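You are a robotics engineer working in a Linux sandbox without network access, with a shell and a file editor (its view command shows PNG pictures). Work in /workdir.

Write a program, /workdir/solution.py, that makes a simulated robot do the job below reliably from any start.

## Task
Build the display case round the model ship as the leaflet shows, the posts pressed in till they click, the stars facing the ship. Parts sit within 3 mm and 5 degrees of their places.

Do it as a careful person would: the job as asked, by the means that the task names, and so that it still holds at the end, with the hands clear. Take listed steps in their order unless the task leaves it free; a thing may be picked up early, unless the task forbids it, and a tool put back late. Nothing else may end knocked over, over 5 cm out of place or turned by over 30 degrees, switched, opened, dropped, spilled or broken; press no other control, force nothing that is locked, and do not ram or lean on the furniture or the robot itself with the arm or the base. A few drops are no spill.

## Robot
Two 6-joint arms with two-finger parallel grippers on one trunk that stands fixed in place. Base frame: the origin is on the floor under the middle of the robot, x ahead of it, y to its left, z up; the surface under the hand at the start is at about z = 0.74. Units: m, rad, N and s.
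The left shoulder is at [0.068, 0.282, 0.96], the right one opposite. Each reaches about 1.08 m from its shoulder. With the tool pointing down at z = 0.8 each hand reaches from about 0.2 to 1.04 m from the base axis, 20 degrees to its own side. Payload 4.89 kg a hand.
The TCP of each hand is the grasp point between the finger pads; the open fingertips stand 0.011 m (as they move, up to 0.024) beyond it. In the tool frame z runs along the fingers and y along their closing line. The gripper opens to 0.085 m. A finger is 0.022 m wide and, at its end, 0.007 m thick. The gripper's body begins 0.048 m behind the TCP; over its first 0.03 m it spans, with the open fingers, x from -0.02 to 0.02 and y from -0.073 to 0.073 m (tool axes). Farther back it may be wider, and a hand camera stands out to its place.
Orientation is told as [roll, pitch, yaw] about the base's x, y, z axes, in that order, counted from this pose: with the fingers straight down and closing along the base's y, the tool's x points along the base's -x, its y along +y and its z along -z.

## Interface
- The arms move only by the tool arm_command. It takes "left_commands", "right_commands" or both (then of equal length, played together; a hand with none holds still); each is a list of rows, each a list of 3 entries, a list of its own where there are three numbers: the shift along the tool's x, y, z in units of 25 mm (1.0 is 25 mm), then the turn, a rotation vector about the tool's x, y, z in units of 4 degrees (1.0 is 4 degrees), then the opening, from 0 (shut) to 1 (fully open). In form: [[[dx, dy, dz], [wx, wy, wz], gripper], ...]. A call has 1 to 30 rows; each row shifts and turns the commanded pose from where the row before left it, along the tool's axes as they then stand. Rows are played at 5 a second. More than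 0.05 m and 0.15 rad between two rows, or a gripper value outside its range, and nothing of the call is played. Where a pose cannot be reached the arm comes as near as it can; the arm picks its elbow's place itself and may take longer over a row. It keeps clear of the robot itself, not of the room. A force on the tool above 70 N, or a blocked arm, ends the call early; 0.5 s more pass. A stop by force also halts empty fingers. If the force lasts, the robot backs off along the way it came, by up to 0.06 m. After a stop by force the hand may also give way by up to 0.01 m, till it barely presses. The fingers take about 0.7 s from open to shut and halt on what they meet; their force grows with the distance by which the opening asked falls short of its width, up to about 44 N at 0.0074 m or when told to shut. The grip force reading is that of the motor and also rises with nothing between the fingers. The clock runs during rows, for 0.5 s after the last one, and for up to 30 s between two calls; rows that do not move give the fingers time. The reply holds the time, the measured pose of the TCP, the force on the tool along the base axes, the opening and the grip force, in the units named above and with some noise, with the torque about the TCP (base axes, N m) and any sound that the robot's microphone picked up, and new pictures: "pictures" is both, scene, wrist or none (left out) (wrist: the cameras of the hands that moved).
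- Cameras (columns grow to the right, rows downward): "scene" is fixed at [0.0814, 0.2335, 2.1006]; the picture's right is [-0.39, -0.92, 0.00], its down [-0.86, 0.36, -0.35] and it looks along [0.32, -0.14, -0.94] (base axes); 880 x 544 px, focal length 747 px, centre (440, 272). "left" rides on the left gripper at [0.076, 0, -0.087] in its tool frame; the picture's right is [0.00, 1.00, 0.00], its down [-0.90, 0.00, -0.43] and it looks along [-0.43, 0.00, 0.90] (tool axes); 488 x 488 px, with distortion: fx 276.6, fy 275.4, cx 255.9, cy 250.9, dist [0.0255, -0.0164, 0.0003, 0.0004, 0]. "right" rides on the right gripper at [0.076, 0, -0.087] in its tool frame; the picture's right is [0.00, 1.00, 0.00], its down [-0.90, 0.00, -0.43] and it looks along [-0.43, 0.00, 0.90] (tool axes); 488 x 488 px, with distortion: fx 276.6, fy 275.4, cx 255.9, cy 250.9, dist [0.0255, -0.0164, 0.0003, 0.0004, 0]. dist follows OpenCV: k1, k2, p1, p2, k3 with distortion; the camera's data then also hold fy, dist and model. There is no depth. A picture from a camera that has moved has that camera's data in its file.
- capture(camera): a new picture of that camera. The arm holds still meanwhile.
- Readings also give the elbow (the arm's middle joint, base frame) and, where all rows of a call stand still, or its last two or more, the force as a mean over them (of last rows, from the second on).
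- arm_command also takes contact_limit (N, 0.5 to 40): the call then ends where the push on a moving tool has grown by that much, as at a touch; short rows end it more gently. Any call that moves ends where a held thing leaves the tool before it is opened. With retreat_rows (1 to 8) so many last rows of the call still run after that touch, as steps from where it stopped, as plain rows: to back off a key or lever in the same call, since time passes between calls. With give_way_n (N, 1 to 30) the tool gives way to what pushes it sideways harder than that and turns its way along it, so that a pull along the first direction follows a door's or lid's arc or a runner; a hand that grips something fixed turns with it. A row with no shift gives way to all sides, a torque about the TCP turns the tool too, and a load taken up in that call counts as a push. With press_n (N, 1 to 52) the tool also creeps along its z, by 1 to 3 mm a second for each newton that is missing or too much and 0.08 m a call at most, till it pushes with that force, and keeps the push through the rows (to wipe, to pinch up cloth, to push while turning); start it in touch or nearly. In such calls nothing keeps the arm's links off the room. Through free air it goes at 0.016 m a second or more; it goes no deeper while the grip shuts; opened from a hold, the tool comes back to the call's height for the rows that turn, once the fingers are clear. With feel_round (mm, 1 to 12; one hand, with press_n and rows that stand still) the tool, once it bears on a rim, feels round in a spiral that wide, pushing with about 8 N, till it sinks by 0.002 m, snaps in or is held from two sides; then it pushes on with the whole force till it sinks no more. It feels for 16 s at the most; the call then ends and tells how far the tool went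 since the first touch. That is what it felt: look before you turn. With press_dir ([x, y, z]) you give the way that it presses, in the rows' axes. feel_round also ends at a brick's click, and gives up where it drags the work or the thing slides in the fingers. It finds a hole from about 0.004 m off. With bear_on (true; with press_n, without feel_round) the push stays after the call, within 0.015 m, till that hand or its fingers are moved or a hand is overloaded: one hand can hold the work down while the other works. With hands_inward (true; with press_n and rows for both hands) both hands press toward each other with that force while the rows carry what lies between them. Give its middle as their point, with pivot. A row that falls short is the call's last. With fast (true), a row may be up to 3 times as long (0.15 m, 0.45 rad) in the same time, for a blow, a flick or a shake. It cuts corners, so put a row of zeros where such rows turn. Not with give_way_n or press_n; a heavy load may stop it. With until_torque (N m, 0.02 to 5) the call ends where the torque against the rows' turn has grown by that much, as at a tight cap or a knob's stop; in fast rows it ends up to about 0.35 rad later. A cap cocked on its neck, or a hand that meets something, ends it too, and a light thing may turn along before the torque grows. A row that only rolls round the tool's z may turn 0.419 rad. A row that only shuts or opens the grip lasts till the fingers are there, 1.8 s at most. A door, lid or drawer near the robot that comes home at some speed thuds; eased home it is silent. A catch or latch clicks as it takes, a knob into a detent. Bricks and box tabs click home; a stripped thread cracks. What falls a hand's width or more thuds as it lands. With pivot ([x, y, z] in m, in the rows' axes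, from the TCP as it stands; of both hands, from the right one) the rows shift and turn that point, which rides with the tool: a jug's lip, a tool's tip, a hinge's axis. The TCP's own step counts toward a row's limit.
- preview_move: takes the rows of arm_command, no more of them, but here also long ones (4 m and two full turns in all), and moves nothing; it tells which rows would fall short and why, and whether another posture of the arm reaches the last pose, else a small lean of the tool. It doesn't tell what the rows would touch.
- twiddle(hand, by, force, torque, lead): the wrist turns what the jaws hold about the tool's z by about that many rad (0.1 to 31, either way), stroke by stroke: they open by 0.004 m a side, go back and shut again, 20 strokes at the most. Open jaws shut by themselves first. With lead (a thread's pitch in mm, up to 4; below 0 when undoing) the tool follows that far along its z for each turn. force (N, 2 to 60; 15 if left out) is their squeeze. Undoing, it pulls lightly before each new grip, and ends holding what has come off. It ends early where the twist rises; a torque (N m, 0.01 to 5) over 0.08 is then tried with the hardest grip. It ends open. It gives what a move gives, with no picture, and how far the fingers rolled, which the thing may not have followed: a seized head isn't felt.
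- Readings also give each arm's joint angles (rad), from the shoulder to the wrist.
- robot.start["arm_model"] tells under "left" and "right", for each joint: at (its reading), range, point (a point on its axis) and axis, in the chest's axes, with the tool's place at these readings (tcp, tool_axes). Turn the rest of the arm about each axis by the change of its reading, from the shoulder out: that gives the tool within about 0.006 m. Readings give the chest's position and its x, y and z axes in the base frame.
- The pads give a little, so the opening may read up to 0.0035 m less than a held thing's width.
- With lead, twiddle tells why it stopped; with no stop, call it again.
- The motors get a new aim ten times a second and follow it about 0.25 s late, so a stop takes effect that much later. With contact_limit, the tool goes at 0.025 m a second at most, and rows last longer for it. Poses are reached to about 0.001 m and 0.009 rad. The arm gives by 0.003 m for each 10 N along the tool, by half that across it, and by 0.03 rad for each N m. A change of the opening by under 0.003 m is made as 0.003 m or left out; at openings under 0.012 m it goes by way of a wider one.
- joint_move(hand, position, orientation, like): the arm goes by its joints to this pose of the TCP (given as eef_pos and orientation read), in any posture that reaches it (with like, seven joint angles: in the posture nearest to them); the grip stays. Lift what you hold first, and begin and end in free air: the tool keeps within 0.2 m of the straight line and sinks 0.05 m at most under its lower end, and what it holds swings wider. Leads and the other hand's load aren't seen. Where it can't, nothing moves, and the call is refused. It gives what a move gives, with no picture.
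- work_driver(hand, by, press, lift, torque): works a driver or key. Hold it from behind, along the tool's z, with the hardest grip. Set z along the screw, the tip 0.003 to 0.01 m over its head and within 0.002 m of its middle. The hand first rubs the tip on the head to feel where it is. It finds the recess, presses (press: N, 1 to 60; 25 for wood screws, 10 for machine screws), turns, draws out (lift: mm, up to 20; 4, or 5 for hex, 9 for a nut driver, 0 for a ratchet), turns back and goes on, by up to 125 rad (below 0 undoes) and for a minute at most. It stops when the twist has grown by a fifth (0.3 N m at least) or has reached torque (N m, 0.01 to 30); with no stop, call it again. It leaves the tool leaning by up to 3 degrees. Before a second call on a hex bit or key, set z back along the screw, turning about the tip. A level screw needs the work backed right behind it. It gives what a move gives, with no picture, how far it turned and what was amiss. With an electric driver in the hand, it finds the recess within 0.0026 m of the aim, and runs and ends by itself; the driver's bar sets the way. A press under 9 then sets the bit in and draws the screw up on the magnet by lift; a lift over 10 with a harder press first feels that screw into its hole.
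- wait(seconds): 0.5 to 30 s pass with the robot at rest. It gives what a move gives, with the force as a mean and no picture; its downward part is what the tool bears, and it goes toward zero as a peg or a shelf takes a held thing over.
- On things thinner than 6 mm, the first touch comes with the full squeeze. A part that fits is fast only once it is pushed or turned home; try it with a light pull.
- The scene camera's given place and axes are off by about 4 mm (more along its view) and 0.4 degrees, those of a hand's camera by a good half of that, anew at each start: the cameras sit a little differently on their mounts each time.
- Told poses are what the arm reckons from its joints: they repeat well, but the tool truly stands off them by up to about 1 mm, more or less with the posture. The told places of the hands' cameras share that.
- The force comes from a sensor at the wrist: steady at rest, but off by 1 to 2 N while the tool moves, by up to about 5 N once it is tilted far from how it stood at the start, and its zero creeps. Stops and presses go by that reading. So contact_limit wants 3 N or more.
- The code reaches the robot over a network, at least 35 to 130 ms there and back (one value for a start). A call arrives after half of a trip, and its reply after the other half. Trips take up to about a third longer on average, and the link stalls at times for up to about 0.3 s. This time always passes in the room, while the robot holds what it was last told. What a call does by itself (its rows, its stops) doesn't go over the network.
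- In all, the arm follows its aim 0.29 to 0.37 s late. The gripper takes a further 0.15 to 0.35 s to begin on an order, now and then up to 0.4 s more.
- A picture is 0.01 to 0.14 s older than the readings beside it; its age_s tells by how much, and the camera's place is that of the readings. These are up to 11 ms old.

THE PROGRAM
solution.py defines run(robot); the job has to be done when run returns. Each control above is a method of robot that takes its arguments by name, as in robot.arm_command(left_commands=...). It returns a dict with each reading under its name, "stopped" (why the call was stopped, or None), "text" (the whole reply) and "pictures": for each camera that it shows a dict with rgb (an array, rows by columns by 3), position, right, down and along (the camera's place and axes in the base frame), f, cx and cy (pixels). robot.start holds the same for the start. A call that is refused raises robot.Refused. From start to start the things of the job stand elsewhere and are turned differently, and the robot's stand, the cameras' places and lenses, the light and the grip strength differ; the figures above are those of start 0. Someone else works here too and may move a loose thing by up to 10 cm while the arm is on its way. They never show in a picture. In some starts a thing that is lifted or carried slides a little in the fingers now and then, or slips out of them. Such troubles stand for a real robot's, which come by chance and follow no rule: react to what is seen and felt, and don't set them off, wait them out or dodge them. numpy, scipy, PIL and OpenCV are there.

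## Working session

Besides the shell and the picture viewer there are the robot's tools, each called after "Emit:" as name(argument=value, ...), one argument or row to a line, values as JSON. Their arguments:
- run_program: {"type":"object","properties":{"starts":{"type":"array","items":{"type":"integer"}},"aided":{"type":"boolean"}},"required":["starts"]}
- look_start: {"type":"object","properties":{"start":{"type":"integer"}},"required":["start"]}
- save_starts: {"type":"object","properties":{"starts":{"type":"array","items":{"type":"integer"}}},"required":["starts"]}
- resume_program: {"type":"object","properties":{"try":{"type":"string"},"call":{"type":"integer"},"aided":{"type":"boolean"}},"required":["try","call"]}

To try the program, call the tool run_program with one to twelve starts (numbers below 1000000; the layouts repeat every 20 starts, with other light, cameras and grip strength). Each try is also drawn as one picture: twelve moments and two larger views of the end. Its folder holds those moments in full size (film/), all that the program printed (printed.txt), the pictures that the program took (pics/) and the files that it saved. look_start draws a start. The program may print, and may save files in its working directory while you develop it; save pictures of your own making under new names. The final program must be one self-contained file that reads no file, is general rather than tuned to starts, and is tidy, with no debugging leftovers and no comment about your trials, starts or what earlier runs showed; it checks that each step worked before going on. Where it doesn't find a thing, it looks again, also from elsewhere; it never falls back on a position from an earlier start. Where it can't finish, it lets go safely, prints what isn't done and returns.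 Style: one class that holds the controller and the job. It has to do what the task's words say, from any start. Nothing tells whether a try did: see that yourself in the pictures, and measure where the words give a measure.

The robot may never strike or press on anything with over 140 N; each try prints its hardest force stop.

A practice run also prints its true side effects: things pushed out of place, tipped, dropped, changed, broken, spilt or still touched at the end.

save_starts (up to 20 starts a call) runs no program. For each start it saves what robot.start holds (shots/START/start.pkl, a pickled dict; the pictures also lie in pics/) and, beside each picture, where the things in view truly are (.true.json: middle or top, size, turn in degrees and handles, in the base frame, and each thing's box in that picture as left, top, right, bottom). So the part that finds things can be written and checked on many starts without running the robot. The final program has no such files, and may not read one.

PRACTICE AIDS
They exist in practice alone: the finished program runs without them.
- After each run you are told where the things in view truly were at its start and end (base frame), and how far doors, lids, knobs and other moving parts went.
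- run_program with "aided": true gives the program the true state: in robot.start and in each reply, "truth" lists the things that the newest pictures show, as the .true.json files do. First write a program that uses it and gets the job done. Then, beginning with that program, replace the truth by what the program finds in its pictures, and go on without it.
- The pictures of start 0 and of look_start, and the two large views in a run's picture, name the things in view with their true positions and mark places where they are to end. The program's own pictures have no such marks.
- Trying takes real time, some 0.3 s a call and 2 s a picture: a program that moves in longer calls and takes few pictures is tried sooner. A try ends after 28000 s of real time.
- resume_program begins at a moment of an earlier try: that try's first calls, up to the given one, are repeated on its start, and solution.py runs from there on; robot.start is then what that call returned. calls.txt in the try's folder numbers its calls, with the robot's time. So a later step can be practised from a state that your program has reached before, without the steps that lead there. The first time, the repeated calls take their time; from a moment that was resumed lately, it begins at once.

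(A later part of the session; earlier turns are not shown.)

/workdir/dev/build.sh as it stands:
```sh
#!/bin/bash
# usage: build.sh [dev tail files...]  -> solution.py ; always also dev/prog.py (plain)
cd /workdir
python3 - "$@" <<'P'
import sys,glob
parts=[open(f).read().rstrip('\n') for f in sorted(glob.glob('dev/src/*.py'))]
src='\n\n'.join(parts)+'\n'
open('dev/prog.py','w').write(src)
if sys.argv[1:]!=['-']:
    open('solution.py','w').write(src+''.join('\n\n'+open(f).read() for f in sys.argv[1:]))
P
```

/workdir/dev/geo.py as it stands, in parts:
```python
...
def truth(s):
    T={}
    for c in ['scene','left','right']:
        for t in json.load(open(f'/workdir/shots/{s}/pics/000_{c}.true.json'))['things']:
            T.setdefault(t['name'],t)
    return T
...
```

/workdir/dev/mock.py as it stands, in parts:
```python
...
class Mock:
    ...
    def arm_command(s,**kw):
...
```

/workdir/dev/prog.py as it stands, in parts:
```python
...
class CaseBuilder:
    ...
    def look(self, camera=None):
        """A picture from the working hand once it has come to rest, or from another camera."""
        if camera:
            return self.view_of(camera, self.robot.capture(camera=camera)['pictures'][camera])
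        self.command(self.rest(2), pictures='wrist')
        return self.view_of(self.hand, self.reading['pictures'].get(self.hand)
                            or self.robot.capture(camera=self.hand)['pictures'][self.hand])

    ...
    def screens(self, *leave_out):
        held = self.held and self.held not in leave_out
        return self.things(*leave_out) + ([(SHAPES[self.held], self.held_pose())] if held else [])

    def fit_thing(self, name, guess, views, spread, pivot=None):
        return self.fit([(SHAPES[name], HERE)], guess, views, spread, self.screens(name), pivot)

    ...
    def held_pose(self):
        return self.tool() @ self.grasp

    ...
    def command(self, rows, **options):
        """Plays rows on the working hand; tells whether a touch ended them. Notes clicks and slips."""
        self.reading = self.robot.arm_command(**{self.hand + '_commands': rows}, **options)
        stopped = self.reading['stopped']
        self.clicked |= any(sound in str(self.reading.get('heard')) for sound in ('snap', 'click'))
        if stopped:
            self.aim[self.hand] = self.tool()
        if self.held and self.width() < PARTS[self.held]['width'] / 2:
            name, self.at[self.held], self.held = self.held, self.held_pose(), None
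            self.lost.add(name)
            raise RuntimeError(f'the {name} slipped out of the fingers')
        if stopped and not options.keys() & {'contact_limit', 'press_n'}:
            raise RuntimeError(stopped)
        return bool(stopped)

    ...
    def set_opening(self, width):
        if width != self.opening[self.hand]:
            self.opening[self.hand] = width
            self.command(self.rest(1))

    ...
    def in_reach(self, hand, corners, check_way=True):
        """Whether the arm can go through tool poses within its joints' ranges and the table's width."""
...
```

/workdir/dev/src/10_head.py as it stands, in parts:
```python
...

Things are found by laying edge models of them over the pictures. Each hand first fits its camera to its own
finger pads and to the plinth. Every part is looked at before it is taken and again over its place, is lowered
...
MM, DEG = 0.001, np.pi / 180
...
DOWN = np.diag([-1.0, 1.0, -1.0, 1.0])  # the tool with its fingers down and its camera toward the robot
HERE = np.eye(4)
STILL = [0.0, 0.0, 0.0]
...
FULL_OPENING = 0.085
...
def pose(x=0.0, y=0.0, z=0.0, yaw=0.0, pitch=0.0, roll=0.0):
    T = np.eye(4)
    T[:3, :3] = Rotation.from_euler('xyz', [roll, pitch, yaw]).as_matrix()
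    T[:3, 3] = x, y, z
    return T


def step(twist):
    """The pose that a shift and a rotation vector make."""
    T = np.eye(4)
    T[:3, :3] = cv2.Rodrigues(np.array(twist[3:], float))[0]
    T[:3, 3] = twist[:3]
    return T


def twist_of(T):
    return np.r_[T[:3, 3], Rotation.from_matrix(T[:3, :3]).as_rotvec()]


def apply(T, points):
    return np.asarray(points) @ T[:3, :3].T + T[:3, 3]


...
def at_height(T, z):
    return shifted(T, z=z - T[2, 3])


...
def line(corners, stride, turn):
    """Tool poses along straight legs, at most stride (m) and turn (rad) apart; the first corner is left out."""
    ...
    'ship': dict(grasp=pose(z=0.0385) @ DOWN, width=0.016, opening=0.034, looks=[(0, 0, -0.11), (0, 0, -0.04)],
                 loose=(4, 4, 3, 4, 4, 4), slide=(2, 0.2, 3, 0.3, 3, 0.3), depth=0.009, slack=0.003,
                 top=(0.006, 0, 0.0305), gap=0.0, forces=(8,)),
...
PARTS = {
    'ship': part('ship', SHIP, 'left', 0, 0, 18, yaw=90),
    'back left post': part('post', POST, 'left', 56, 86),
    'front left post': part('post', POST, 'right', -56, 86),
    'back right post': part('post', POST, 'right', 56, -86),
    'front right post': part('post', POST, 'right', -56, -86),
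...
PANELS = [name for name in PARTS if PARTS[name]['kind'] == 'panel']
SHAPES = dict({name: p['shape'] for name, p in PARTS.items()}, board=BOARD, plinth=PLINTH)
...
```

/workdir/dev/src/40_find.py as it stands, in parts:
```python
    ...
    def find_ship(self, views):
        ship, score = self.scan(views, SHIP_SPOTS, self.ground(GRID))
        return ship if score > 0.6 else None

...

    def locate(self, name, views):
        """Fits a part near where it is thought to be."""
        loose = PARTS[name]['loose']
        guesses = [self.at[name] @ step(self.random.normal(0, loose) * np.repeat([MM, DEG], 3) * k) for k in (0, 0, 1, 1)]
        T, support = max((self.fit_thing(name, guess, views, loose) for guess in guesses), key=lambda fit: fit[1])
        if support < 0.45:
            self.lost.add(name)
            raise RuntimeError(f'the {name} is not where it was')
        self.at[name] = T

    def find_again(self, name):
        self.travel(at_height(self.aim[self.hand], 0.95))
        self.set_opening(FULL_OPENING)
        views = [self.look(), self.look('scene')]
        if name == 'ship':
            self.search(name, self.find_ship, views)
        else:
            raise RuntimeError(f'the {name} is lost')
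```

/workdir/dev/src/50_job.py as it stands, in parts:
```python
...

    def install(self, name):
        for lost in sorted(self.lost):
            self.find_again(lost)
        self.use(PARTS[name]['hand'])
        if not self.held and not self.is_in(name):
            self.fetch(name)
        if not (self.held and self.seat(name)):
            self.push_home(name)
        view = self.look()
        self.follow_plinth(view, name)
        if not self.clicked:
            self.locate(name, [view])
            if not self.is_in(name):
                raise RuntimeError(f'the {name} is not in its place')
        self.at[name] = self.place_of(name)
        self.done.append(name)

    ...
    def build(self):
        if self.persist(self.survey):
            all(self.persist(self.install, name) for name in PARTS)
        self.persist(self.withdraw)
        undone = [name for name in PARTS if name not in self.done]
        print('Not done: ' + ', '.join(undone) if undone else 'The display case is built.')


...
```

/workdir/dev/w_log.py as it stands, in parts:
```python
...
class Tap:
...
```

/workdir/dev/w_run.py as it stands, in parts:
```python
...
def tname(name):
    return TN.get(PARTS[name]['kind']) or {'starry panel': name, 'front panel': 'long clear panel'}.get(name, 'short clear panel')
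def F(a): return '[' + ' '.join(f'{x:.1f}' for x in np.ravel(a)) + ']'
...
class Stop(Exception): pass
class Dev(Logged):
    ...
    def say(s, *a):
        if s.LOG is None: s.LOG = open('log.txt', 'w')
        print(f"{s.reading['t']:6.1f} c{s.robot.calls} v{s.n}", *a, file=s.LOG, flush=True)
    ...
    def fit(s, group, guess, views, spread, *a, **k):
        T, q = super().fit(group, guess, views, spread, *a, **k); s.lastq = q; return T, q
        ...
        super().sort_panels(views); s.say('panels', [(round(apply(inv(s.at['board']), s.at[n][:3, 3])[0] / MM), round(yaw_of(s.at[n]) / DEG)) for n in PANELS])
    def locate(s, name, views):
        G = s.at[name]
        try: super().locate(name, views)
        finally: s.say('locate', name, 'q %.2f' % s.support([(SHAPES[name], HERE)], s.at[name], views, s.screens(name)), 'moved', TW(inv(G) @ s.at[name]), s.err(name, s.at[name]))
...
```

```bash
cd /workdir/runs; for s in 52 57 62; do echo "#### $s"; awk '/install ship/{p=1} /install back left/{p=0} p' 012_start$s/log.txt | cut -c1-170; done
```

```text
#### 52
  72.8 c34 v15 == install ship
  86.8 c37 v16 locate ship q 0.15 moved [-0.0 0.0 0.0 0.0 0.0 -0.0] err [12.3 13.1 -1.3] yaw -2.0 tilt 0.0/0
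  86.8 c37 v16 !! the ship is not where it was
  86.8 c37 v16 == install ship
  86.8 c38 v16 LOST ship [([0.97, 0.466, 0.755], -4.0, 0)]
 100.0 c45 v19 locate ship q 0.81 moved [0.3 -1.5 -1.1 0.1 0.5 -4.0] err [-0.1 -0.1 -2.3] yaw -0.0 tilt 0.5/0
 104.6 c47 v20 locate ship q 0.82 moved [0.4 0.3 0.8 0.0 -0.4 0.0] err [-0.4 -0.3 -1.6] yaw -0.0 tilt 0.2/0
 116.4 c54 v20 fetched ship w [16.6] F 37.3 lean [11.8 -1.0] yaw [-4.2] err [-0.8 0.7 -5.0] yaw -1.1 tilt 11.7/8
 122.5 c55 v20   **SLIDE ship [0.3 -0.3 0.6 7.6] z [811.8] {}
 126.3 c57 v21 in hand q 0.26 slid [0.0 0.0 0.0] err [0.4 0.0 -4.9] yaw -1.2 tilt 0.2/4
 126.3 c57 v21 plinth q 0.96 moved [0.4 -0.0 0.0 0.0 0.0 0.0]
 133.6 c62 v21 lowered [0.2 -0.5 -3.2 -0.2 -0.0 -0.1] F [0.2, 1.5, 2.3]
 133.6 c62 v21 let go [0.2 -0.5 -3.2 -0.2 -0.0 -0.1]
 145.8 c71 v21 press 8  [772.3 5.4 841.9] [-0.9, 2.0, 9.1] False
 150.2 c74 v22 plinth q 0.96 moved [-0.6 0.5 0.0 0.0 0.0 -0.0]
 150.2 c74 v22 locate ship q 0.80 moved [-0.4 0.6 0.3 0.2 0.2 0.3] err [-0.9 0.0 -1.0] yaw 0.2 tilt 0.3/0
#### 57
  72.3 c34 v15 == install ship
  81.4 c37 v16 locate ship q 0.85 moved [-4.5 -3.0 4.8 -7.1 0.7 -1.4] err [0.6 -0.3 -0.2] yaw -0.4 tilt 7.1/7
  85.6 c39 v17 locate ship q 0.84 moved [-0.2 -0.3 0.7 -0.2 0.1 0.0] err [0.4 -0.5 0.6] yaw -0.4 tilt 7.2/7
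  96.6 c45 v17 fetched ship w [16.8] F 37.6 lean [4.9 1.1] yaw [4.4] err [-0.7 0.1 -2.0] yaw 1.5 tilt 4.9/1
 101.2 c46 v17   **SLIDE ship [-0.9 -0.5 0.7 8.7] z [812.8] {}
 105.1 c48 v18 in hand q 0.64 slid [0.1 -0.2 -2.1] err [-1.1 -0.9 1.1] yaw 1.1 tilt 0.5/5
 105.1 c48 v18 plinth q 0.96 moved [-0.0 0.4 0.0 0.0 0.0 0.0]
 110.8 c52 v18 !! the ship did not go in
 110.8 c52 v18 == install ship
 113.3 c54 v19 in hand q 0.66 slid [0.9 -0.0 -1.2] err [0.1 -2.3 2.9] yaw 1.2 tilt 0.6/4
 113.3 c54 v19 plinth q 0.96 moved [0.5 -0.1 0.0 0.0 0.0 0.0]
 134.4 c57 v19   **SLIDE ship [0.4 0.5 0.6 -3.1] z [829.3] {'press_n': 8, 'press_dir': [0.01199971200207359, -0.004999619172512669, 0.9999155017900248], 'feel_round': 3}
 134.4 c57 v19 press 8 {'rows': 2, 'feel_round': 3} [619.1 -11.7 829.3] [0.2, -3.9, 8.9] False
 134.4 c57 v19 lowered [-0.7 3.3 2.6 -0.0 0.4 -0.8] F [0.2, -3.9, 8.9]
 135.9 c58 v19 press 8  [619.1 -11.3 829.4] [0.9, -1.7, 8.6] False
 135.9 c58 v19 let go [-0.4 3.3 2.7 -0.2 0.5 0.1]
 149.7 c68 v19 press 8  [623.1 5.4 844.2] [-0.7, 0.5, 8.4] False
 154.1 c71 v20 plinth q 0.97 moved [2.4 4.0 0.0 0.0 0.0 -1.4]
 154.1 c71 v20 locate ship q 0.91 moved [2.2 4.0 1.1 0.2 0.0 -1.6] err [-0.5 -1.2 1.1] yaw -0.6 tilt 0.2/0
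#### 62
  87.8 c38 v16 == install ship
  96.2 c41 v17 locate ship q 0.93 moved [2.0 2.2 0.1 0.1 -0.5 2.7] err [-0.2 0.2 -0.8] yaw -0.3 tilt 0.5/0
  99.7 c43 v18 locate ship q 0.57 moved [0.3 -0.1 -0.7 -0.2 -0.1 -0.0] err [26.1 79.1 -1.5] yaw 3.6 tilt 0.6/0
 111.5 c50 v18 !! the fingers did not close on the ship
 111.5 c50 v18 == install ship
 115.1 c52 v19 locate ship q 0.09 moved [0.0 0.0 0.0 0.0 0.0 0.0] err [26.1 79.1 -1.5] yaw 3.6 tilt 0.6/0
 115.1 c52 v19 !! the ship is not where it was
 115.1 c52 v19 == install ship
 115.1 c53 v19 LOST ship [([0.487, -0.057, 0.755], 155.0, 0)]
 127.0 c60 v22 locate ship q 0.94 moved [1.0 -0.8 -0.5 -0.2 -0.3 -0.8] err [0.0 -0.5 -1.4] yaw 0.2 tilt 0.3/0
 130.7 c62 v23 locate ship q 0.95 moved [-0.0 0.1 0.5 -0.0 0.4 -0.0] err [0.1 -0.5 -0.8] yaw 0.1 tilt 0.3/0
 140.9 c68 v23 fetched ship w [15.6] F 33.8 lean [-0.0 -0.1] yaw [-25.2] err [0.2 -0.0 -1.2] yaw -0.2 tilt 0.0/0
 147.3 c70 v24 in hand q 0.88 slid [0.3 0.3 -0.3] err [-0.0 -0.6 -1.0] yaw 0.1 tilt 0.3/0
 147.3 c70 v24 plinth q 0.96 moved [0.4 -0.0 0.0 0.0 0.0 -0.1]
 151.6 c72 v24 lowered [-0.3 -0.0 0.3 -0.1 0.3 -0.6] F [0.8, 0.4, 1.6]
 153.2 c73 v24 press 8  [723.4 0.2 829.2] [-1.0, 0.9, 8.5] False
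 153.2 c73 v24 let go [-0.3 -0.0 0.3 -0.1 0.3 -0.5]
 158.9 c77 v25 plinth q 0.97 moved [0.1 0.1 0.0 0.0 0.0 0.0]
 158.9 c77 v25 locate ship q 0.91 moved [-0.1 0.3 0.4 -0.1 0.0 -0.5] err [-0.2 -0.6 -0.4] yaw 0.2 tilt 0.1/0
```

```bash
cd /workdir/dev; python3 - <<'E'
import re
p='src/40_find.py'; s=open(p).read()
old=s[s.index("    def locate(self, name, views):"):s.index("    def find_again")]
new='''    def locate(self, name, views, loose=None):
        """Fits a part near where it is thought to be; the newest view has to bear that out."""
        loose = loose or PARTS[name]['loose']
        guesses = [self.at[name] @ step(self.random.normal(0, loose) * np.repeat([MM, DEG], 3) * k) for k in (0, 0, 1, 1)]
        if name == 'ship' and len(views) == 1 and self.find_ship(views) is not None:
            guesses += [self.find_ship(views)] * 2
        T, support = max((self.fit_thing(name, guess, views, loose) for guess in guesses), key=lambda fit: fit[1])
        if self.support([(SHAPES[name], HERE)], T, views[-1:], self.screens(name)) < 0.45:
            self.lost.add(name)
            raise RuntimeError(f'the {name} is not where it was')
        self.at[name] = T

'''
s=s.replace(old,new); open(p,'w').write(s)
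p='src/50_job.py'; s=open(p).read()
s=s.replace("            self.locate(name, [view])\n            if not self.is_in","            self.locate(name, [view], (0.7, 0.4, 1, 0.1, 0.5, 0.3) if name in PANELS else None)\n            if not self.is_in")
s=s.replace("""    def install(self, name):
""","""    def install(self, name):
        self.clicked = False
""")
open(p,'w').write(s)
p='src/10_head.py'; s=open(p).read()
s=s.replace("slide=(2, 0.2, 3, 0.3, 3, 0.3)","slide=(2, 0.5, 3, 3, 3, 0.5)")
open(p,'w').write(s)
p='w_run.py'; s=open(p).read()
s=s.replace("def locate(s, name, views):","def locate(s, name, views, *a):").replace("super().locate(name, views)","super().locate(name, views, *a)")
open(p,'w').write(s)
E
cat > w_drop.py <<'E'
import zlib
class Dropped(Exception): pass
class Drop(Dev):
    """lets chosen parts fall at a random moment of the carry, then looks at them from several places"""
    plan = {}; left = None
    def fetch(s, name):
        s.left = None; super().fetch(name); s.left = s.plan.pop(name, None)
    def move(s, *corners, **k):
        if s.held and s.left is not None:
            poses = [s.aim[s.hand]] + line([s.aim[s.hand], *corners], 0.035, 0.12)
            n = int(round(s.left * (len(poses) - 1))); poses = poses[:n + 4]
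            steps = [twist_of(inv(a) @ b) for a, b in zip(poses, poses[1:])] + [np.zeros(6)] * (n + 4 - len(poses))
            rows = [[(t[:3] / 0.025).tolist(), (t[3:] / (4 * DEG)).tolist(), 0.0 if i < n - 1 else (PARTS[s.held]['width'] + 0.005) / FULL_OPENING] for i, t in enumerate(steps)]
            for i in range(0, len(rows), 30): s.reading = s.robot.arm_command(**{s.hand + '_commands': rows[i:i + 30]})
            s.aim[s.hand] = poses[-1]; name = s.held; s.at[name] = s.held_pose(); s.held = None; s.say('DROP', name, 'share %.2f' % s.left, 'at', F(apply(inv(s.at['board']), apply(poses[min(n, len(poses) - 1)] @ s.grasp, STILL)) / MM)); s.left = None
            s.opening[s.hand] = 0.04; s.dropped_at = apply(poses[min(n, len(poses) - 1)], STILL)
            raise Dropped(name)
        return super().move(*corners, **k)
    def shots(s, name):
        stop = s.at.pop(name); s.move(at_height(s.aim[s.hand], max(0.96, s.aim[s.hand][2, 3]))); s.set_opening(FULL_OPENING); c = s.dropped_at; ns = []
        for dx, dy, yaw in ((-0.02, 0, 0), (-0.05, 0.1, 0), (-0.12, 0, 0), (-0.05, -0.1, 0), (-0.03, 0, 70), (-0.03, 0, -70)):
            T = pose(c[0] + dx, c[1] + dy, 0.95, yaw * DEG) @ DOWN
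            if s.in_reach(s.hand, [T]): s.move(T); ns.append(s.look()['n'])
        ns.append(s.look('scene')['n']); s.move(pose(c[0] - 0.12, c[1], 0.96) @ DOWN)
        L = s.truth[tname(name)]
        pickle.dump(dict(name=name, views=ns, stop=stop, drop=c, origin=s.origin[name], at=dict(s.at), done=list(s.done), truth=[dict(t) for L in s.truth.values() for t in L]), open(f'drop_{name.replace(" ", "_")}.pkl', 'wb'))
        s.say('FELL', name, [(F(apply(inv(s.at['board']), t['centre']) / MM), t['yaw'], t['tilt']) for t in L])
    def install(s, name):
        try: super().install(name)
        except Dropped:
            s.shots(name)
            if not s.plan: raise Stop()
def run(robot):
    tap = Tap(robot); c = Drop(tap); tap.owner = c
    rng = np.random.default_rng(zlib.crc32(robot.start['pictures']['scene']['rgb'].tobytes()))
    c.plan = make_plan(rng)
    try: c.build()
    except Stop: pass
E
cat > w_planA.py <<'E'
def make_plan(rng):
    k = rng.integers(0, 3)
    return {n: rng.uniform(0.15, 1.0) for n in PANELS[k:] + ['cover']}
E
./build.sh dev/w_log.py dev/w_run.py dev/w_drop.py dev/w_planA.py; python3 -c "import sys; sys.path.insert(0,'/workdir'); import solution"
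```

```text
(no output)
```

Emit:
run_program(
  starts=[100,101,102,106,107,109,110,113,114,116,118,103],
  aided=true,
)

```text
start 100: the program ran to its end; ended at 568 s after 301 calls; force stops 0; side effects: none; picture: runs/013_start100/film.png
truly, at the start (base frame, m): model ship middle [0.506, 0.368, 0.764], turned -177.0 degrees; short clear panel middle [0.553, 0.225, 0.794], turned -90.0 degrees; short clear panel middle [0.603, 0.225, 0.794], turned -90.0 degrees; long clear panel middle [0.653, 0.225, 0.794], turned -90.0 degrees; starry panel middle [0.703, 0.225, 0.794], turned -90.0 degrees; clear cover middle [0.678, -0.25, 0.772], turned -90.0 degrees; corner post middle [0.528, -0.165, 0.808], turned -90.0 degrees; corner post middle [0.528, -0.225, 0.808], turned -90.0 degrees; corner post middle [0.528, -0.285, 0.808], turned -90.0 degrees; corner post middle [0.528, -0.345, 0.808], turned -90.0 degrees; black plinth middle [0.623, 0.0, 0.774], turned -90.0 degrees; project board middle [0.628, 0.0, 0.756], turned -90.0 degrees; leaflet middle [0.883, 0.0, 0.873], turned -90.0 degrees
truly, at the end (base frame, m): model ship middle [0.625, -0.008, 0.806], turned -90.0 degrees; short clear panel middle [0.476, 0.104, 0.75], turned -113.0 degrees; short clear panel middle [0.477, -0.031, 0.75], turned -93.0 degrees; long clear panel middle [0.577, 0.006, 0.818], turned -93.0 degrees; starry panel middle [0.746, 0.156, 0.762], turned -90.0 degrees; clear cover middle [0.721, -0.014, 0.81], turned -68.0 degrees; corner post middle [0.68, 0.086, 0.817], turned -90.0 degrees; corner post middle [0.568, 0.086, 0.817], turned -90.0 degrees; corner post middle [0.681, -0.086, 0.817], turned -90.0 degrees; corner post middle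 [0.569, -0.086, 0.817], turned -90.0 degrees; black plinth middle [0.625, 0.0, 0.774], turned -90.0 degrees; project board middle [0.628, 0.0, 0.756], turned -90.0 degrees; leaflet middle [0.884, 0.0, 0.873], turned -90.0 degrees

start 101: the program ran to its end; ended at 543 s after 289 calls; force stops 0; side effects: none; picture: runs/013_start101/film.png
truly, at the start (base frame, m): model ship middle [0.663, 0.347, 0.764], turned 82.0 degrees; short clear panel middle [0.703, 0.225, 0.794], turned -90.0 degrees; short clear panel middle [0.753, 0.225, 0.794], turned -90.0 degrees; long clear panel middle [0.803, 0.225, 0.794], turned -90.0 degrees; starry panel middle [0.853, 0.225, 0.794], turned -90.0 degrees; clear cover middle [0.828, -0.25, 0.772], turned -90.0 degrees; corner post middle [0.678, -0.165, 0.808], turned -90.0 degrees; corner post middle [0.678, -0.225, 0.808], turned -90.0 degrees; corner post middle [0.678, -0.285, 0.808], turned -90.0 degrees; corner post middle [0.678, -0.345, 0.808], turned -90.0 degrees; black plinth middle [0.773, 0.0, 0.774], turned -90.0 degrees; project board middle [0.778, 0.0, 0.756], turned -90.0 degrees
truly, at the end (base frame, m): model ship middle [0.775, -0.008, 0.806], turned -90.0 degrees; short clear panel middle [0.776, -0.086, 0.818], turned 0.0 degrees; short clear panel middle [0.815, 0.087, 0.825], turned -175.0 degrees; long clear panel middle [0.616, 0.047, 0.758], turned -35.0 degrees; starry panel middle [0.831, 0.0, 0.818], turned -90.0 degrees; clear cover middle [0.828, -0.251, 0.772], turned -90.0 degrees; corner post middle [0.83, 0.087, 0.817], turned -90.0 degrees; corner post middle [0.718, 0.086, 0.817], turned -90.0 degrees; corner post middle [0.831, -0.085, 0.817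], turned -90.0 degrees; corner post middle [0.719, -0.086, 0.817], turned -90.0 degrees; black plinth middle [0.775, 0.0, 0.774], turned -90.0 degrees; project board middle [0.778, 0.0, 0.756], turned -90.0 degrees; leaflet middle [1.033, 0.0, 0.873], turned -90.0 degrees
266 s: the front right post did not go in

start 102: the program ran to its end; ended at 310 s after 167 calls; force stops 0; side effects: none; picture: runs/013_start102/film.png
truly, at the start (base frame, m): model ship middle [0.513, 0.022, 0.755], turned 159.0 degrees; short clear panel middle [0.653, 0.225, 0.794], turned -90.0 degrees; short clear panel middle [0.703, 0.225, 0.794], turned -90.0 degrees; long clear panel middle [0.753, 0.225, 0.794], turned -90.0 degrees; starry panel middle [0.803, 0.225, 0.794], turned -90.0 degrees; clear cover middle [0.778, -0.25, 0.772], turned -90.0 degrees; corner post middle [0.628, -0.165, 0.808], turned -90.0 degrees; corner post middle [0.628, -0.225, 0.808], turned -90.0 degrees; corner post middle [0.628, -0.285, 0.808], turned -90.0 degrees; corner post middle [0.628, -0.345, 0.808], turned -90.0 degrees; black plinth middle [0.723, 0.0, 0.774], turned -90.0 degrees; project board middle [0.728, 0.0, 0.756], turned -90.0 degrees
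truly, at the end (base frame, m): model ship middle [0.726, -0.008, 0.806], turned -91.0 degrees; short clear panel middle [0.653, 0.225, 0.794], turned -90.0 degrees; short clear panel middle [0.703, 0.225, 0.794], turned -90.0 degrees; long clear panel middle [0.753, 0.225, 0.794], turned -90.0 degrees; starry panel middle [0.803, 0.225, 0.794], turned -90.0 degrees; clear cover middle [0.778, -0.25, 0.772], turned -90.0 degrees; corner post middle [0.784, 0.085, 0.817], turned -92.0 degrees; corner post middle [0.645, 0.088, 0.777], turned -92.0 degrees; corner post middle [0.628, -0.285, 0.808], turned -90.0 degrees; corner post middle [0.628, -0.345, 0.808], turned -90.0 degrees
102 s: the ship slipped out of the fingers
228 s: the arm fell short
233 s: the arm fell short
234 s: the arm fell short
244 s: the front left post did not go in
276 s: the front left post stands -6 mm over its place
286 s: the front left post stands -6 mm over its place
295 s: the front left post stands -7 mm over its place
305 s: the front left post stands -7 mm over its place
Not done: front left post, back right post, front right post, starry panel, right panel, left panel, front panel, cover

start 106: the program ran to its end; ended at 553 s after 302 calls; force stops 0; side effects: none; picture: runs/013_start106/film.png
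truly, at the start (base frame, m): model ship middle [0.628, 0.311, 0.764], turned 152.0 degrees; short clear panel middle [0.703, 0.225, 0.794], turned -90.0 degrees; short clear panel middle [0.753, 0.225, 0.794], turned -90.0 degrees; long clear panel middle [0.803, 0.225, 0.794], turned -90.0 degrees; starry panel middle [0.853, 0.225, 0.794], turned -90.0 degrees; clear cover middle [0.828, -0.25, 0.772], turned -90.0 degrees; corner post middle [0.678, -0.165, 0.808], turned -90.0 degrees; corner post middle [0.678, -0.225, 0.808], turned -90.0 degrees; corner post middle [0.678, -0.285, 0.808], turned -90.0 degrees; corner post middle [0.678, -0.345, 0.808], turned -90.0 degrees; black plinth middle [0.773, 0.0, 0.774], turned -90.0 degrees; project board middle [0.778, 0.0, 0.756], turned -90.0 degrees
truly, at the end (base frame, m): model ship middle [0.774, -0.008, 0.806], turned -90.0 degrees; short clear panel middle [0.773, -0.086, 0.818], turned -1.0 degrees; short clear panel middle [0.786, 0.114, 0.793], turned -11.0 degrees; long clear panel middle [0.803, 0.222, 0.794], turned -90.0 degrees; starry panel middle [0.829, 0.0, 0.818], turned -90.0 degrees; clear cover middle [0.828, -0.251, 0.772], turned -90.0 degrees; corner post middle [0.83, 0.086, 0.817], turned -90.0 degrees; corner post middle [0.718, 0.086, 0.817], turned -90.0 degrees; corner post middle [0.829, -0.086, 0.817], turned -90.0 degrees; corner post middle [0.717, -0.086, 0.817], turned -90.0 degrees; black plinth middle [0.773, 0.0, 0.774], turned -90.0 degrees; project board middle [0.778, 0.0, 0.756], turned -90.0 degrees; leaflet middle [1.033, 0.0, 0.873], turned -90.0 degrees
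100 s: the ship slipped out of the fingers

start 107: the program ran to its end; ended at 578 s after 279 calls; force stops 0; side effects: none; picture: runs/013_start107/film.png
truly, at the start (base frame, m): model ship middle [0.622, 0.092, 0.764], turned -134.0 degrees; short clear panel middle [0.703, 0.225, 0.794], turned -90.0 degrees; short clear panel middle [0.753, 0.225, 0.794], turned -90.0 degrees; long clear panel middle [0.803, 0.225, 0.794], turned -90.0 degrees; starry panel middle [0.853, 0.225, 0.794], turned -90.0 degrees; clear cover middle [0.828, -0.25, 0.772], turned -90.0 degrees; corner post middle [0.678, -0.165, 0.808], turned -90.0 degrees; corner post middle [0.678, -0.225, 0.808], turned -90.0 degrees; corner post middle [0.678, -0.285, 0.808], turned -90.0 degrees; corner post middle [0.678, -0.345, 0.808], turned -90.0 degrees; black plinth middle [0.773, 0.0, 0.774], turned -90.0 degrees; project board middle [0.778, 0.0, 0.756], turned -90.0 degrees
truly, at the end (base frame, m): model ship middle [0.77, -0.008, 0.806], turned -89.0 degrees; short clear panel middle [0.697, 0.224, 0.794], turned -90.0 degrees; short clear panel middle [0.706, 0.19, 0.801], turned -180.0 degrees; long clear panel middle [0.797, 0.225, 0.794], turned -90.0 degrees; starry panel middle [0.895, 0.131, 0.761], turned -90.0 degrees; clear cover middle [0.826, -0.249, 0.772], turned -90.0 degrees; corner post middle [0.825, 0.087, 0.817], turned -89.0 degrees; corner post middle [0.713, 0.086, 0.817], turned -90.0 degrees; corner post middle [0.826, -0.085, 0.817], turned -90.0 degrees; corner post middle [0.714, -0.086, 0.817], turned -90.0 degrees
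432 s: the fingers did not close on the left panel
450 s: the fingers did not close on the left panel
470 s: the fingers did not close on the left panel
491 s: the fingers did not close on the left panel
512 s: the fingers did not close on the left panel
533 s: the fingers did not close on the left panel
554 s: the fingers did not close on the left panel
573 s: the fingers did not close on the left panel
Not done: starry panel, right panel, left panel, front panel, cover

start 109: the program ran to its end; ended at 309 s after 167 calls; force stops 0; side effects: none; picture: runs/013_start109/film.png
truly, at the start (base frame, m): model ship middle [0.698, 0.379, 0.764], turned -13.0 degrees; short clear panel middle [0.703, 0.225, 0.794], turned -90.0 degrees; short clear panel middle [0.753, 0.225, 0.794], turned -90.0 degrees; long clear panel middle [0.803, 0.225, 0.794], turned -90.0 degrees; starry panel middle [0.853, 0.225, 0.794], turned -90.0 degrees; clear cover middle [0.828, -0.25, 0.772], turned -90.0 degrees; corner post middle [0.678, -0.165, 0.808], turned -90.0 degrees; corner post middle [0.678, -0.225, 0.808], turned -90.0 degrees; corner post middle [0.678, -0.285, 0.808], turned -90.0 degrees; corner post middle [0.678, -0.345, 0.808], turned -90.0 degrees; black plinth middle [0.773, 0.0, 0.774], turned -90.0 degrees; project board middle [0.778, 0.0, 0.756], turned -90.0 degrees
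truly, at the end (base frame, m): model ship middle [0.774, -0.008, 0.806], turned -90.0 degrees; short clear panel middle [0.703, 0.225, 0.794], turned -90.0 degrees; short clear panel middle [0.753, 0.225, 0.794], turned -90.0 degrees; long clear panel middle [0.803, 0.225, 0.794], turned -90.0 degrees; starry panel middle [0.853, 0.225, 0.794], turned -90.0 degrees; clear cover middle [0.828, -0.25, 0.772], turned -90.0 degrees; corner post middle [0.83, 0.086, 0.817], turned -90.0 degrees; corner post middle [0.718, 0.086, 0.817], turned -90.0 degrees; corner post middle [0.83, -0.086, 0.817], turned -90.0 degrees; corner post middle [0.713, -0.116, 0.776], turned -90.0 degrees; black plinth middle [0.774, 0.0, 0.774], turned -90.0 degrees; project board middle [0.778, 0.0, 0.756], turned -90.0 degrees; leaflet middle [1.033, 0.0, 0.873], turned -90.0 degrees
307 s: the front right post slipped out of the fingers

start 110: the program ran to its end; ended at 539 s after 299 calls; force stops 0; side effects: none; picture: runs/013_start110/film.png
truly, at the start (base frame, m): model ship middle [0.71, 0.365, 0.764], turned 161.0 degrees; short clear panel middle [0.703, 0.225, 0.794], turned -90.0 degrees; short clear panel middle [0.753, 0.225, 0.794], turned -90.0 degrees; long clear panel middle [0.803, 0.225, 0.794], turned -90.0 degrees; starry panel middle [0.853, 0.225, 0.794], turned -90.0 degrees; clear cover middle [0.828, -0.25, 0.772], turned -90.0 degrees; corner post middle [0.678, -0.165, 0.808], turned -90.0 degrees; corner post middle [0.678, -0.225, 0.808], turned -90.0 degrees; corner post middle [0.678, -0.285, 0.808], turned -90.0 degrees; corner post middle [0.678, -0.345, 0.808], turned -90.0 degrees; black plinth middle [0.773, 0.0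, 0.774], turned -90.0 degrees; project board middle [0.778, 0.0, 0.756], turned -90.0 degrees
truly, at the end (base frame, m): model ship middle [0.774, -0.008, 0.806], turned -89.0 degrees; short clear panel middle [0.754, 0.232, 0.774], turned -92.0 degrees; short clear panel middle [0.774, 0.119, 0.768], turned -89.0 degrees; long clear panel middle [0.615, 0.006, 0.749], turned 177.0 degrees; starry panel middle [0.83, 0.001, 0.818], turned -89.0 degrees; clear cover middle [0.772, 0.004, 0.886], turned -89.0 degrees; corner post middle [0.829, 0.086, 0.817], turned -90.0 degrees; corner post middle [0.717, 0.085, 0.817], turned -90.0 degrees; corner post middle [0.831, -0.086, 0.817], turned -91.0 degrees; corner post middle [0.719, -0.087, 0.817], turned -90.0 degrees; black plinth middle [0.774, 0.0, 0.774], turned -89.0 degrees; project board middle [0.778, 0.0, 0.756], turned -90.0 degrees; leaflet middle [1.033, 0.0, 0.873], turned -90.0 degrees

start 113: the program ran to its end; ended at 534 s after 280 calls; force stops 0; side effects: none; picture: runs/013_start113/film.png
truly, at the start (base frame, m): model ship middle [0.681, 0.351, 0.764], turned -119.0 degrees; short clear panel middle [0.703, 0.225, 0.794], turned -90.0 degrees; short clear panel middle [0.753, 0.225, 0.794], turned -90.0 degrees; long clear panel middle [0.803, 0.225, 0.794], turned -90.0 degrees; starry panel middle [0.853, 0.225, 0.794], turned -90.0 degrees; clear cover middle [0.828, -0.25, 0.772], turned -90.0 degrees; corner post middle [0.678, -0.165, 0.808], turned -90.0 degrees; corner post middle [0.678, -0.225, 0.808], turned -90.0 degrees; corner post middle [0.678, -0.285, 0.808], turned -90.0 degrees; corner post middle [0.678, -0.345, 0.808], turned -90.0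 degrees; black plinth middle [0.773, 0.0, 0.774], turned -90.0 degrees; project board middle [0.778, 0.0, 0.756], turned -90.0 degrees
truly, at the end (base frame, m): model ship middle [0.765, -0.007, 0.81], turned -92.0 degrees; short clear panel middle [0.61, 0.234, 0.748], turned -166.0 degrees; short clear panel middle [0.774, 0.168, 0.769], turned -1.0 degrees; long clear panel middle [0.764, 0.078, 0.804], turned -117.0 degrees; starry panel middle [0.829, 0.0, 0.818], turned -90.0 degrees; clear cover middle [0.774, -0.111, 0.829], turned -75.0 degrees; corner post middle [0.829, 0.086, 0.817], turned -90.0 degrees; corner post middle [0.717, 0.086, 0.817], turned -91.0 degrees; corner post middle [0.828, -0.086, 0.817], turned -90.0 degrees; corner post middle [0.716, -0.086, 0.817], turned -90.0 degrees; black plinth middle [0.773, 0.0, 0.774], turned -90.0 degrees; project board middle [0.778, 0.0, 0.756], turned -90.0 degrees; leaflet middle [1.033, 0.0, 0.873], turned -90.0 degrees

start 114: the program ran to its end; ended at 520 s after 265 calls; force stops 0; side effects: none; picture: runs/013_start114/film.png
truly, at the start (base frame, m): model ship middle [0.444, 0.24, 0.761], turned 119.0 degrees; short clear panel middle [0.553, 0.225, 0.794], turned -90.0 degrees; short clear panel middle [0.603, 0.225, 0.794], turned -90.0 degrees; long clear panel middle [0.653, 0.225, 0.794], turned -90.0 degrees; starry panel middle [0.703, 0.225, 0.794], turned -90.0 degrees; clear cover middle [0.678, -0.25, 0.772], turned -90.0 degrees; corner post middle [0.528, -0.165, 0.808], turned -90.0 degrees; corner post middle [0.528, -0.225, 0.808], turned -90.0 degrees; corner post middle [0.528, -0.285, 0.808], turned -90.0 degrees; corner post middle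 [0.528, -0.345, 0.808], turned -90.0 degrees; black plinth middle [0.623, 0.0, 0.774], turned -90.0 degrees; project board middle [0.628, 0.0, 0.756], turned -90.0 degrees; leaflet middle [0.883, 0.0, 0.873], turned -90.0 degrees
truly, at the end (base frame, m): model ship middle [0.623, -0.009, 0.806], turned -90.0 degrees; short clear panel middle [0.621, -0.045, 0.798], turned -7.0 degrees; short clear panel middle [0.578, 0.139, 0.781], turned -24.0 degrees; long clear panel middle [0.594, 0.179, 0.784], turned -94.0 degrees; starry panel middle [0.678, 0.0, 0.818], turned -90.0 degrees; clear cover middle [0.678, -0.25, 0.772], turned -90.0 degrees; corner post middle [0.678, 0.086, 0.817], turned -90.0 degrees; corner post middle [0.566, 0.086, 0.817], turned -90.0 degrees; corner post middle [0.679, -0.086, 0.817], turned -90.0 degrees; corner post middle [0.567, -0.086, 0.817], turned -90.0 degrees; black plinth middle [0.623, 0.0, 0.774], turned -90.0 degrees; project board middle [0.628, 0.0, 0.756], turned -90.0 degrees; leaflet middle [0.883, 0.0, 0.873], turned -90.0 degrees

start 116: the program ran to its end; ended at 517 s after 273 calls; force stops 0; side effects: none; picture: runs/013_start116/film.png
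truly, at the start (base frame, m): model ship middle [0.745, 0.395, 0.764], turned -171.0 degrees; short clear panel middle [0.603, 0.225, 0.794], turned -90.0 degrees; short clear panel middle [0.653, 0.225, 0.794], turned -90.0 degrees; long clear panel middle [0.703, 0.225, 0.794], turned -90.0 degrees; starry panel middle [0.753, 0.225, 0.794], turned -90.0 degrees; clear cover middle [0.728, -0.25, 0.772], turned -90.0 degrees; corner post middle [0.578, -0.165, 0.808], turned -90.0 degrees; corner post middle [0.578, -0.225, 0.808], turned -90.0 degrees; corner post middle [0.578, -0.285, 0.808], turned -90.0 degrees; corner post middle [0.578, -0.345, 0.808], turned -90.0 degrees; black plinth middle [0.673, 0.0, 0.774], turned -90.0 degrees; project board middle [0.678, 0.0, 0.756], turned -90.0 degrees
truly, at the end (base frame, m): model ship middle [0.673, -0.008, 0.806], turned -90.0 degrees; short clear panel middle [0.653, 0.213, 0.774], turned -89.0 degrees; short clear panel middle [0.674, -0.085, 0.818], turned 0.0 degrees; long clear panel middle [0.703, 0.231, 0.794], turned -90.0 degrees; starry panel middle [0.73, 0.0, 0.818], turned -90.0 degrees; clear cover middle [0.693, -0.069, 0.881], turned -92.0 degrees; corner post middle [0.73, 0.087, 0.817], turned -90.0 degrees; corner post middle [0.618, 0.087, 0.817], turned -90.0 degrees; corner post middle [0.73, -0.085, 0.817], turned -90.0 degrees; corner post middle [0.618, -0.085, 0.817], turned -90.0 degrees; black plinth middle [0.674, 0.001, 0.774], turned -90.0 degrees; project board middle [0.678, 0.0, 0.756], turned -90.0 degrees; leaflet middle [0.933, 0.0, 0.873], turned -90.0 degrees
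229 s: the back right post did not go in

start 118: the program ran to its end; ended at 601 s after 309 calls; force stops 0; side effects: none; picture: runs/013_start118/film.png
truly, at the start (base frame, m): model ship middle [0.736, 0.381, 0.764], turned -20.0 degrees; short clear panel middle [0.703, 0.225, 0.794], turned -90.0 degrees; short clear panel middle [0.753, 0.225, 0.794], turned -90.0 degrees; long clear panel middle [0.803, 0.225, 0.794], turned -90.0 degrees; starry panel middle [0.853, 0.225, 0.794], turned -90.0 degrees; clear cover middle [0.828, -0.25, 0.772], turned -90.0 degrees; corner post middle [0.678, -0.165, 0.808], turned -90.0 degrees; corner post middle [0.678, -0.225, 0.808], turned -90.0 degrees; corner post middle [0.678, -0.285, 0.808], turned -90.0 degrees; corner post middle [0.678, -0.345, 0.808], turned -90.0 degrees; black plinth middle [0.773, 0.0, 0.774], turned -90.0 degrees; project board middle [0.778, 0.0, 0.756], turned -90.0 degrees
truly, at the end (base frame, m): model ship middle [0.773, -0.008, 0.807], turned -89.0 degrees; short clear panel middle [0.745, 0.153, 0.794], turned -150.0 degrees; short clear panel middle [0.77, -0.06, 0.796], turned -35.0 degrees; long clear panel middle [0.726, 0.013, 0.811], turned -120.0 degrees; starry panel middle [0.772, 0.091, 0.791], turned -75.0 degrees; clear cover middle [0.776, -0.007, 0.886], turned -91.0 degrees; corner post middle [0.829, 0.086, 0.817], turned -90.0 degrees; corner post middle [0.717, 0.086, 0.817], turned -90.0 degrees; corner post middle [0.829, -0.086, 0.817], turned -89.0 degrees; corner post middle [0.717, -0.086, 0.817], turned -90.0 degrees; black plinth middle [0.773, 0.0, 0.774], turned -90.0 degrees; project board middle [0.778, 0.0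, 0.756], turned -90.0 degrees; leaflet middle [1.035, -0.007, 0.873], turned -90.0 degrees
119 s: the ship did not go in
208 s: the front left post did not go in

start 103: the program ran to its end; ended at 540 s after 277 calls; force stops 0; side effects: none; picture: runs/013_start103/film.png
truly, at the start (base frame, m): model ship middle [0.631, 0.439, 0.761], turned 156.0 degrees; short clear panel middle [0.553, 0.225, 0.794], turned -90.0 degrees; short clear panel middle [0.603, 0.225, 0.794], turned -90.0 degrees; long clear panel middle [0.653, 0.225, 0.794], turned -90.0 degrees; starry panel middle [0.703, 0.225, 0.794], turned -90.0 degrees; clear cover middle [0.678, -0.25, 0.772], turned -90.0 degrees; corner post middle [0.528, -0.165, 0.808], turned -90.0 degrees; corner post middle [0.528, -0.225, 0.808], turned -90.0 degrees; corner post middle [0.528, -0.285, 0.808], turned -90.0 degrees; corner post middle [0.528, -0.345, 0.808], turned -90.0 degrees; black plinth middle [0.623, 0.0, 0.774], turned -90.0 degrees; project board middle [0.628, 0.0, 0.756], turned -90.0 degrees; leaflet middle [0.883, 0.0, 0.873], turned -90.0 degrees
truly, at the end (base frame, m): model ship middle [0.624, -0.008, 0.806], turned -90.0 degrees; short clear panel middle [0.549, 0.134, 0.782], turned -79.0 degrees; short clear panel middle [0.63, -0.06, 0.796], turned 40.0 degrees; long clear panel middle [0.494, 0.016, 0.761], turned -175.0 degrees; starry panel middle [0.703, 0.22, 0.794], turned -90.0 degrees; clear cover middle [0.624, -0.004, 0.886], turned -90.0 degrees; corner post middle [0.68, 0.086, 0.817], turned -90.0 degrees; corner post middle [0.568, 0.086, 0.817], turned -90.0 degrees; corner post middle [0.68, -0.086, 0.817], turned -90.0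 degrees; corner post middle [0.568, -0.086, 0.817], turned -90.0 degrees; black plinth middle [0.624, 0.0, 0.774], turned -90.0 degrees; project board middle [0.628, 0.0, 0.756], turned -90.0 degrees; leaflet middle [0.883, 0.0, 0.873], turned -90.0 degrees
```

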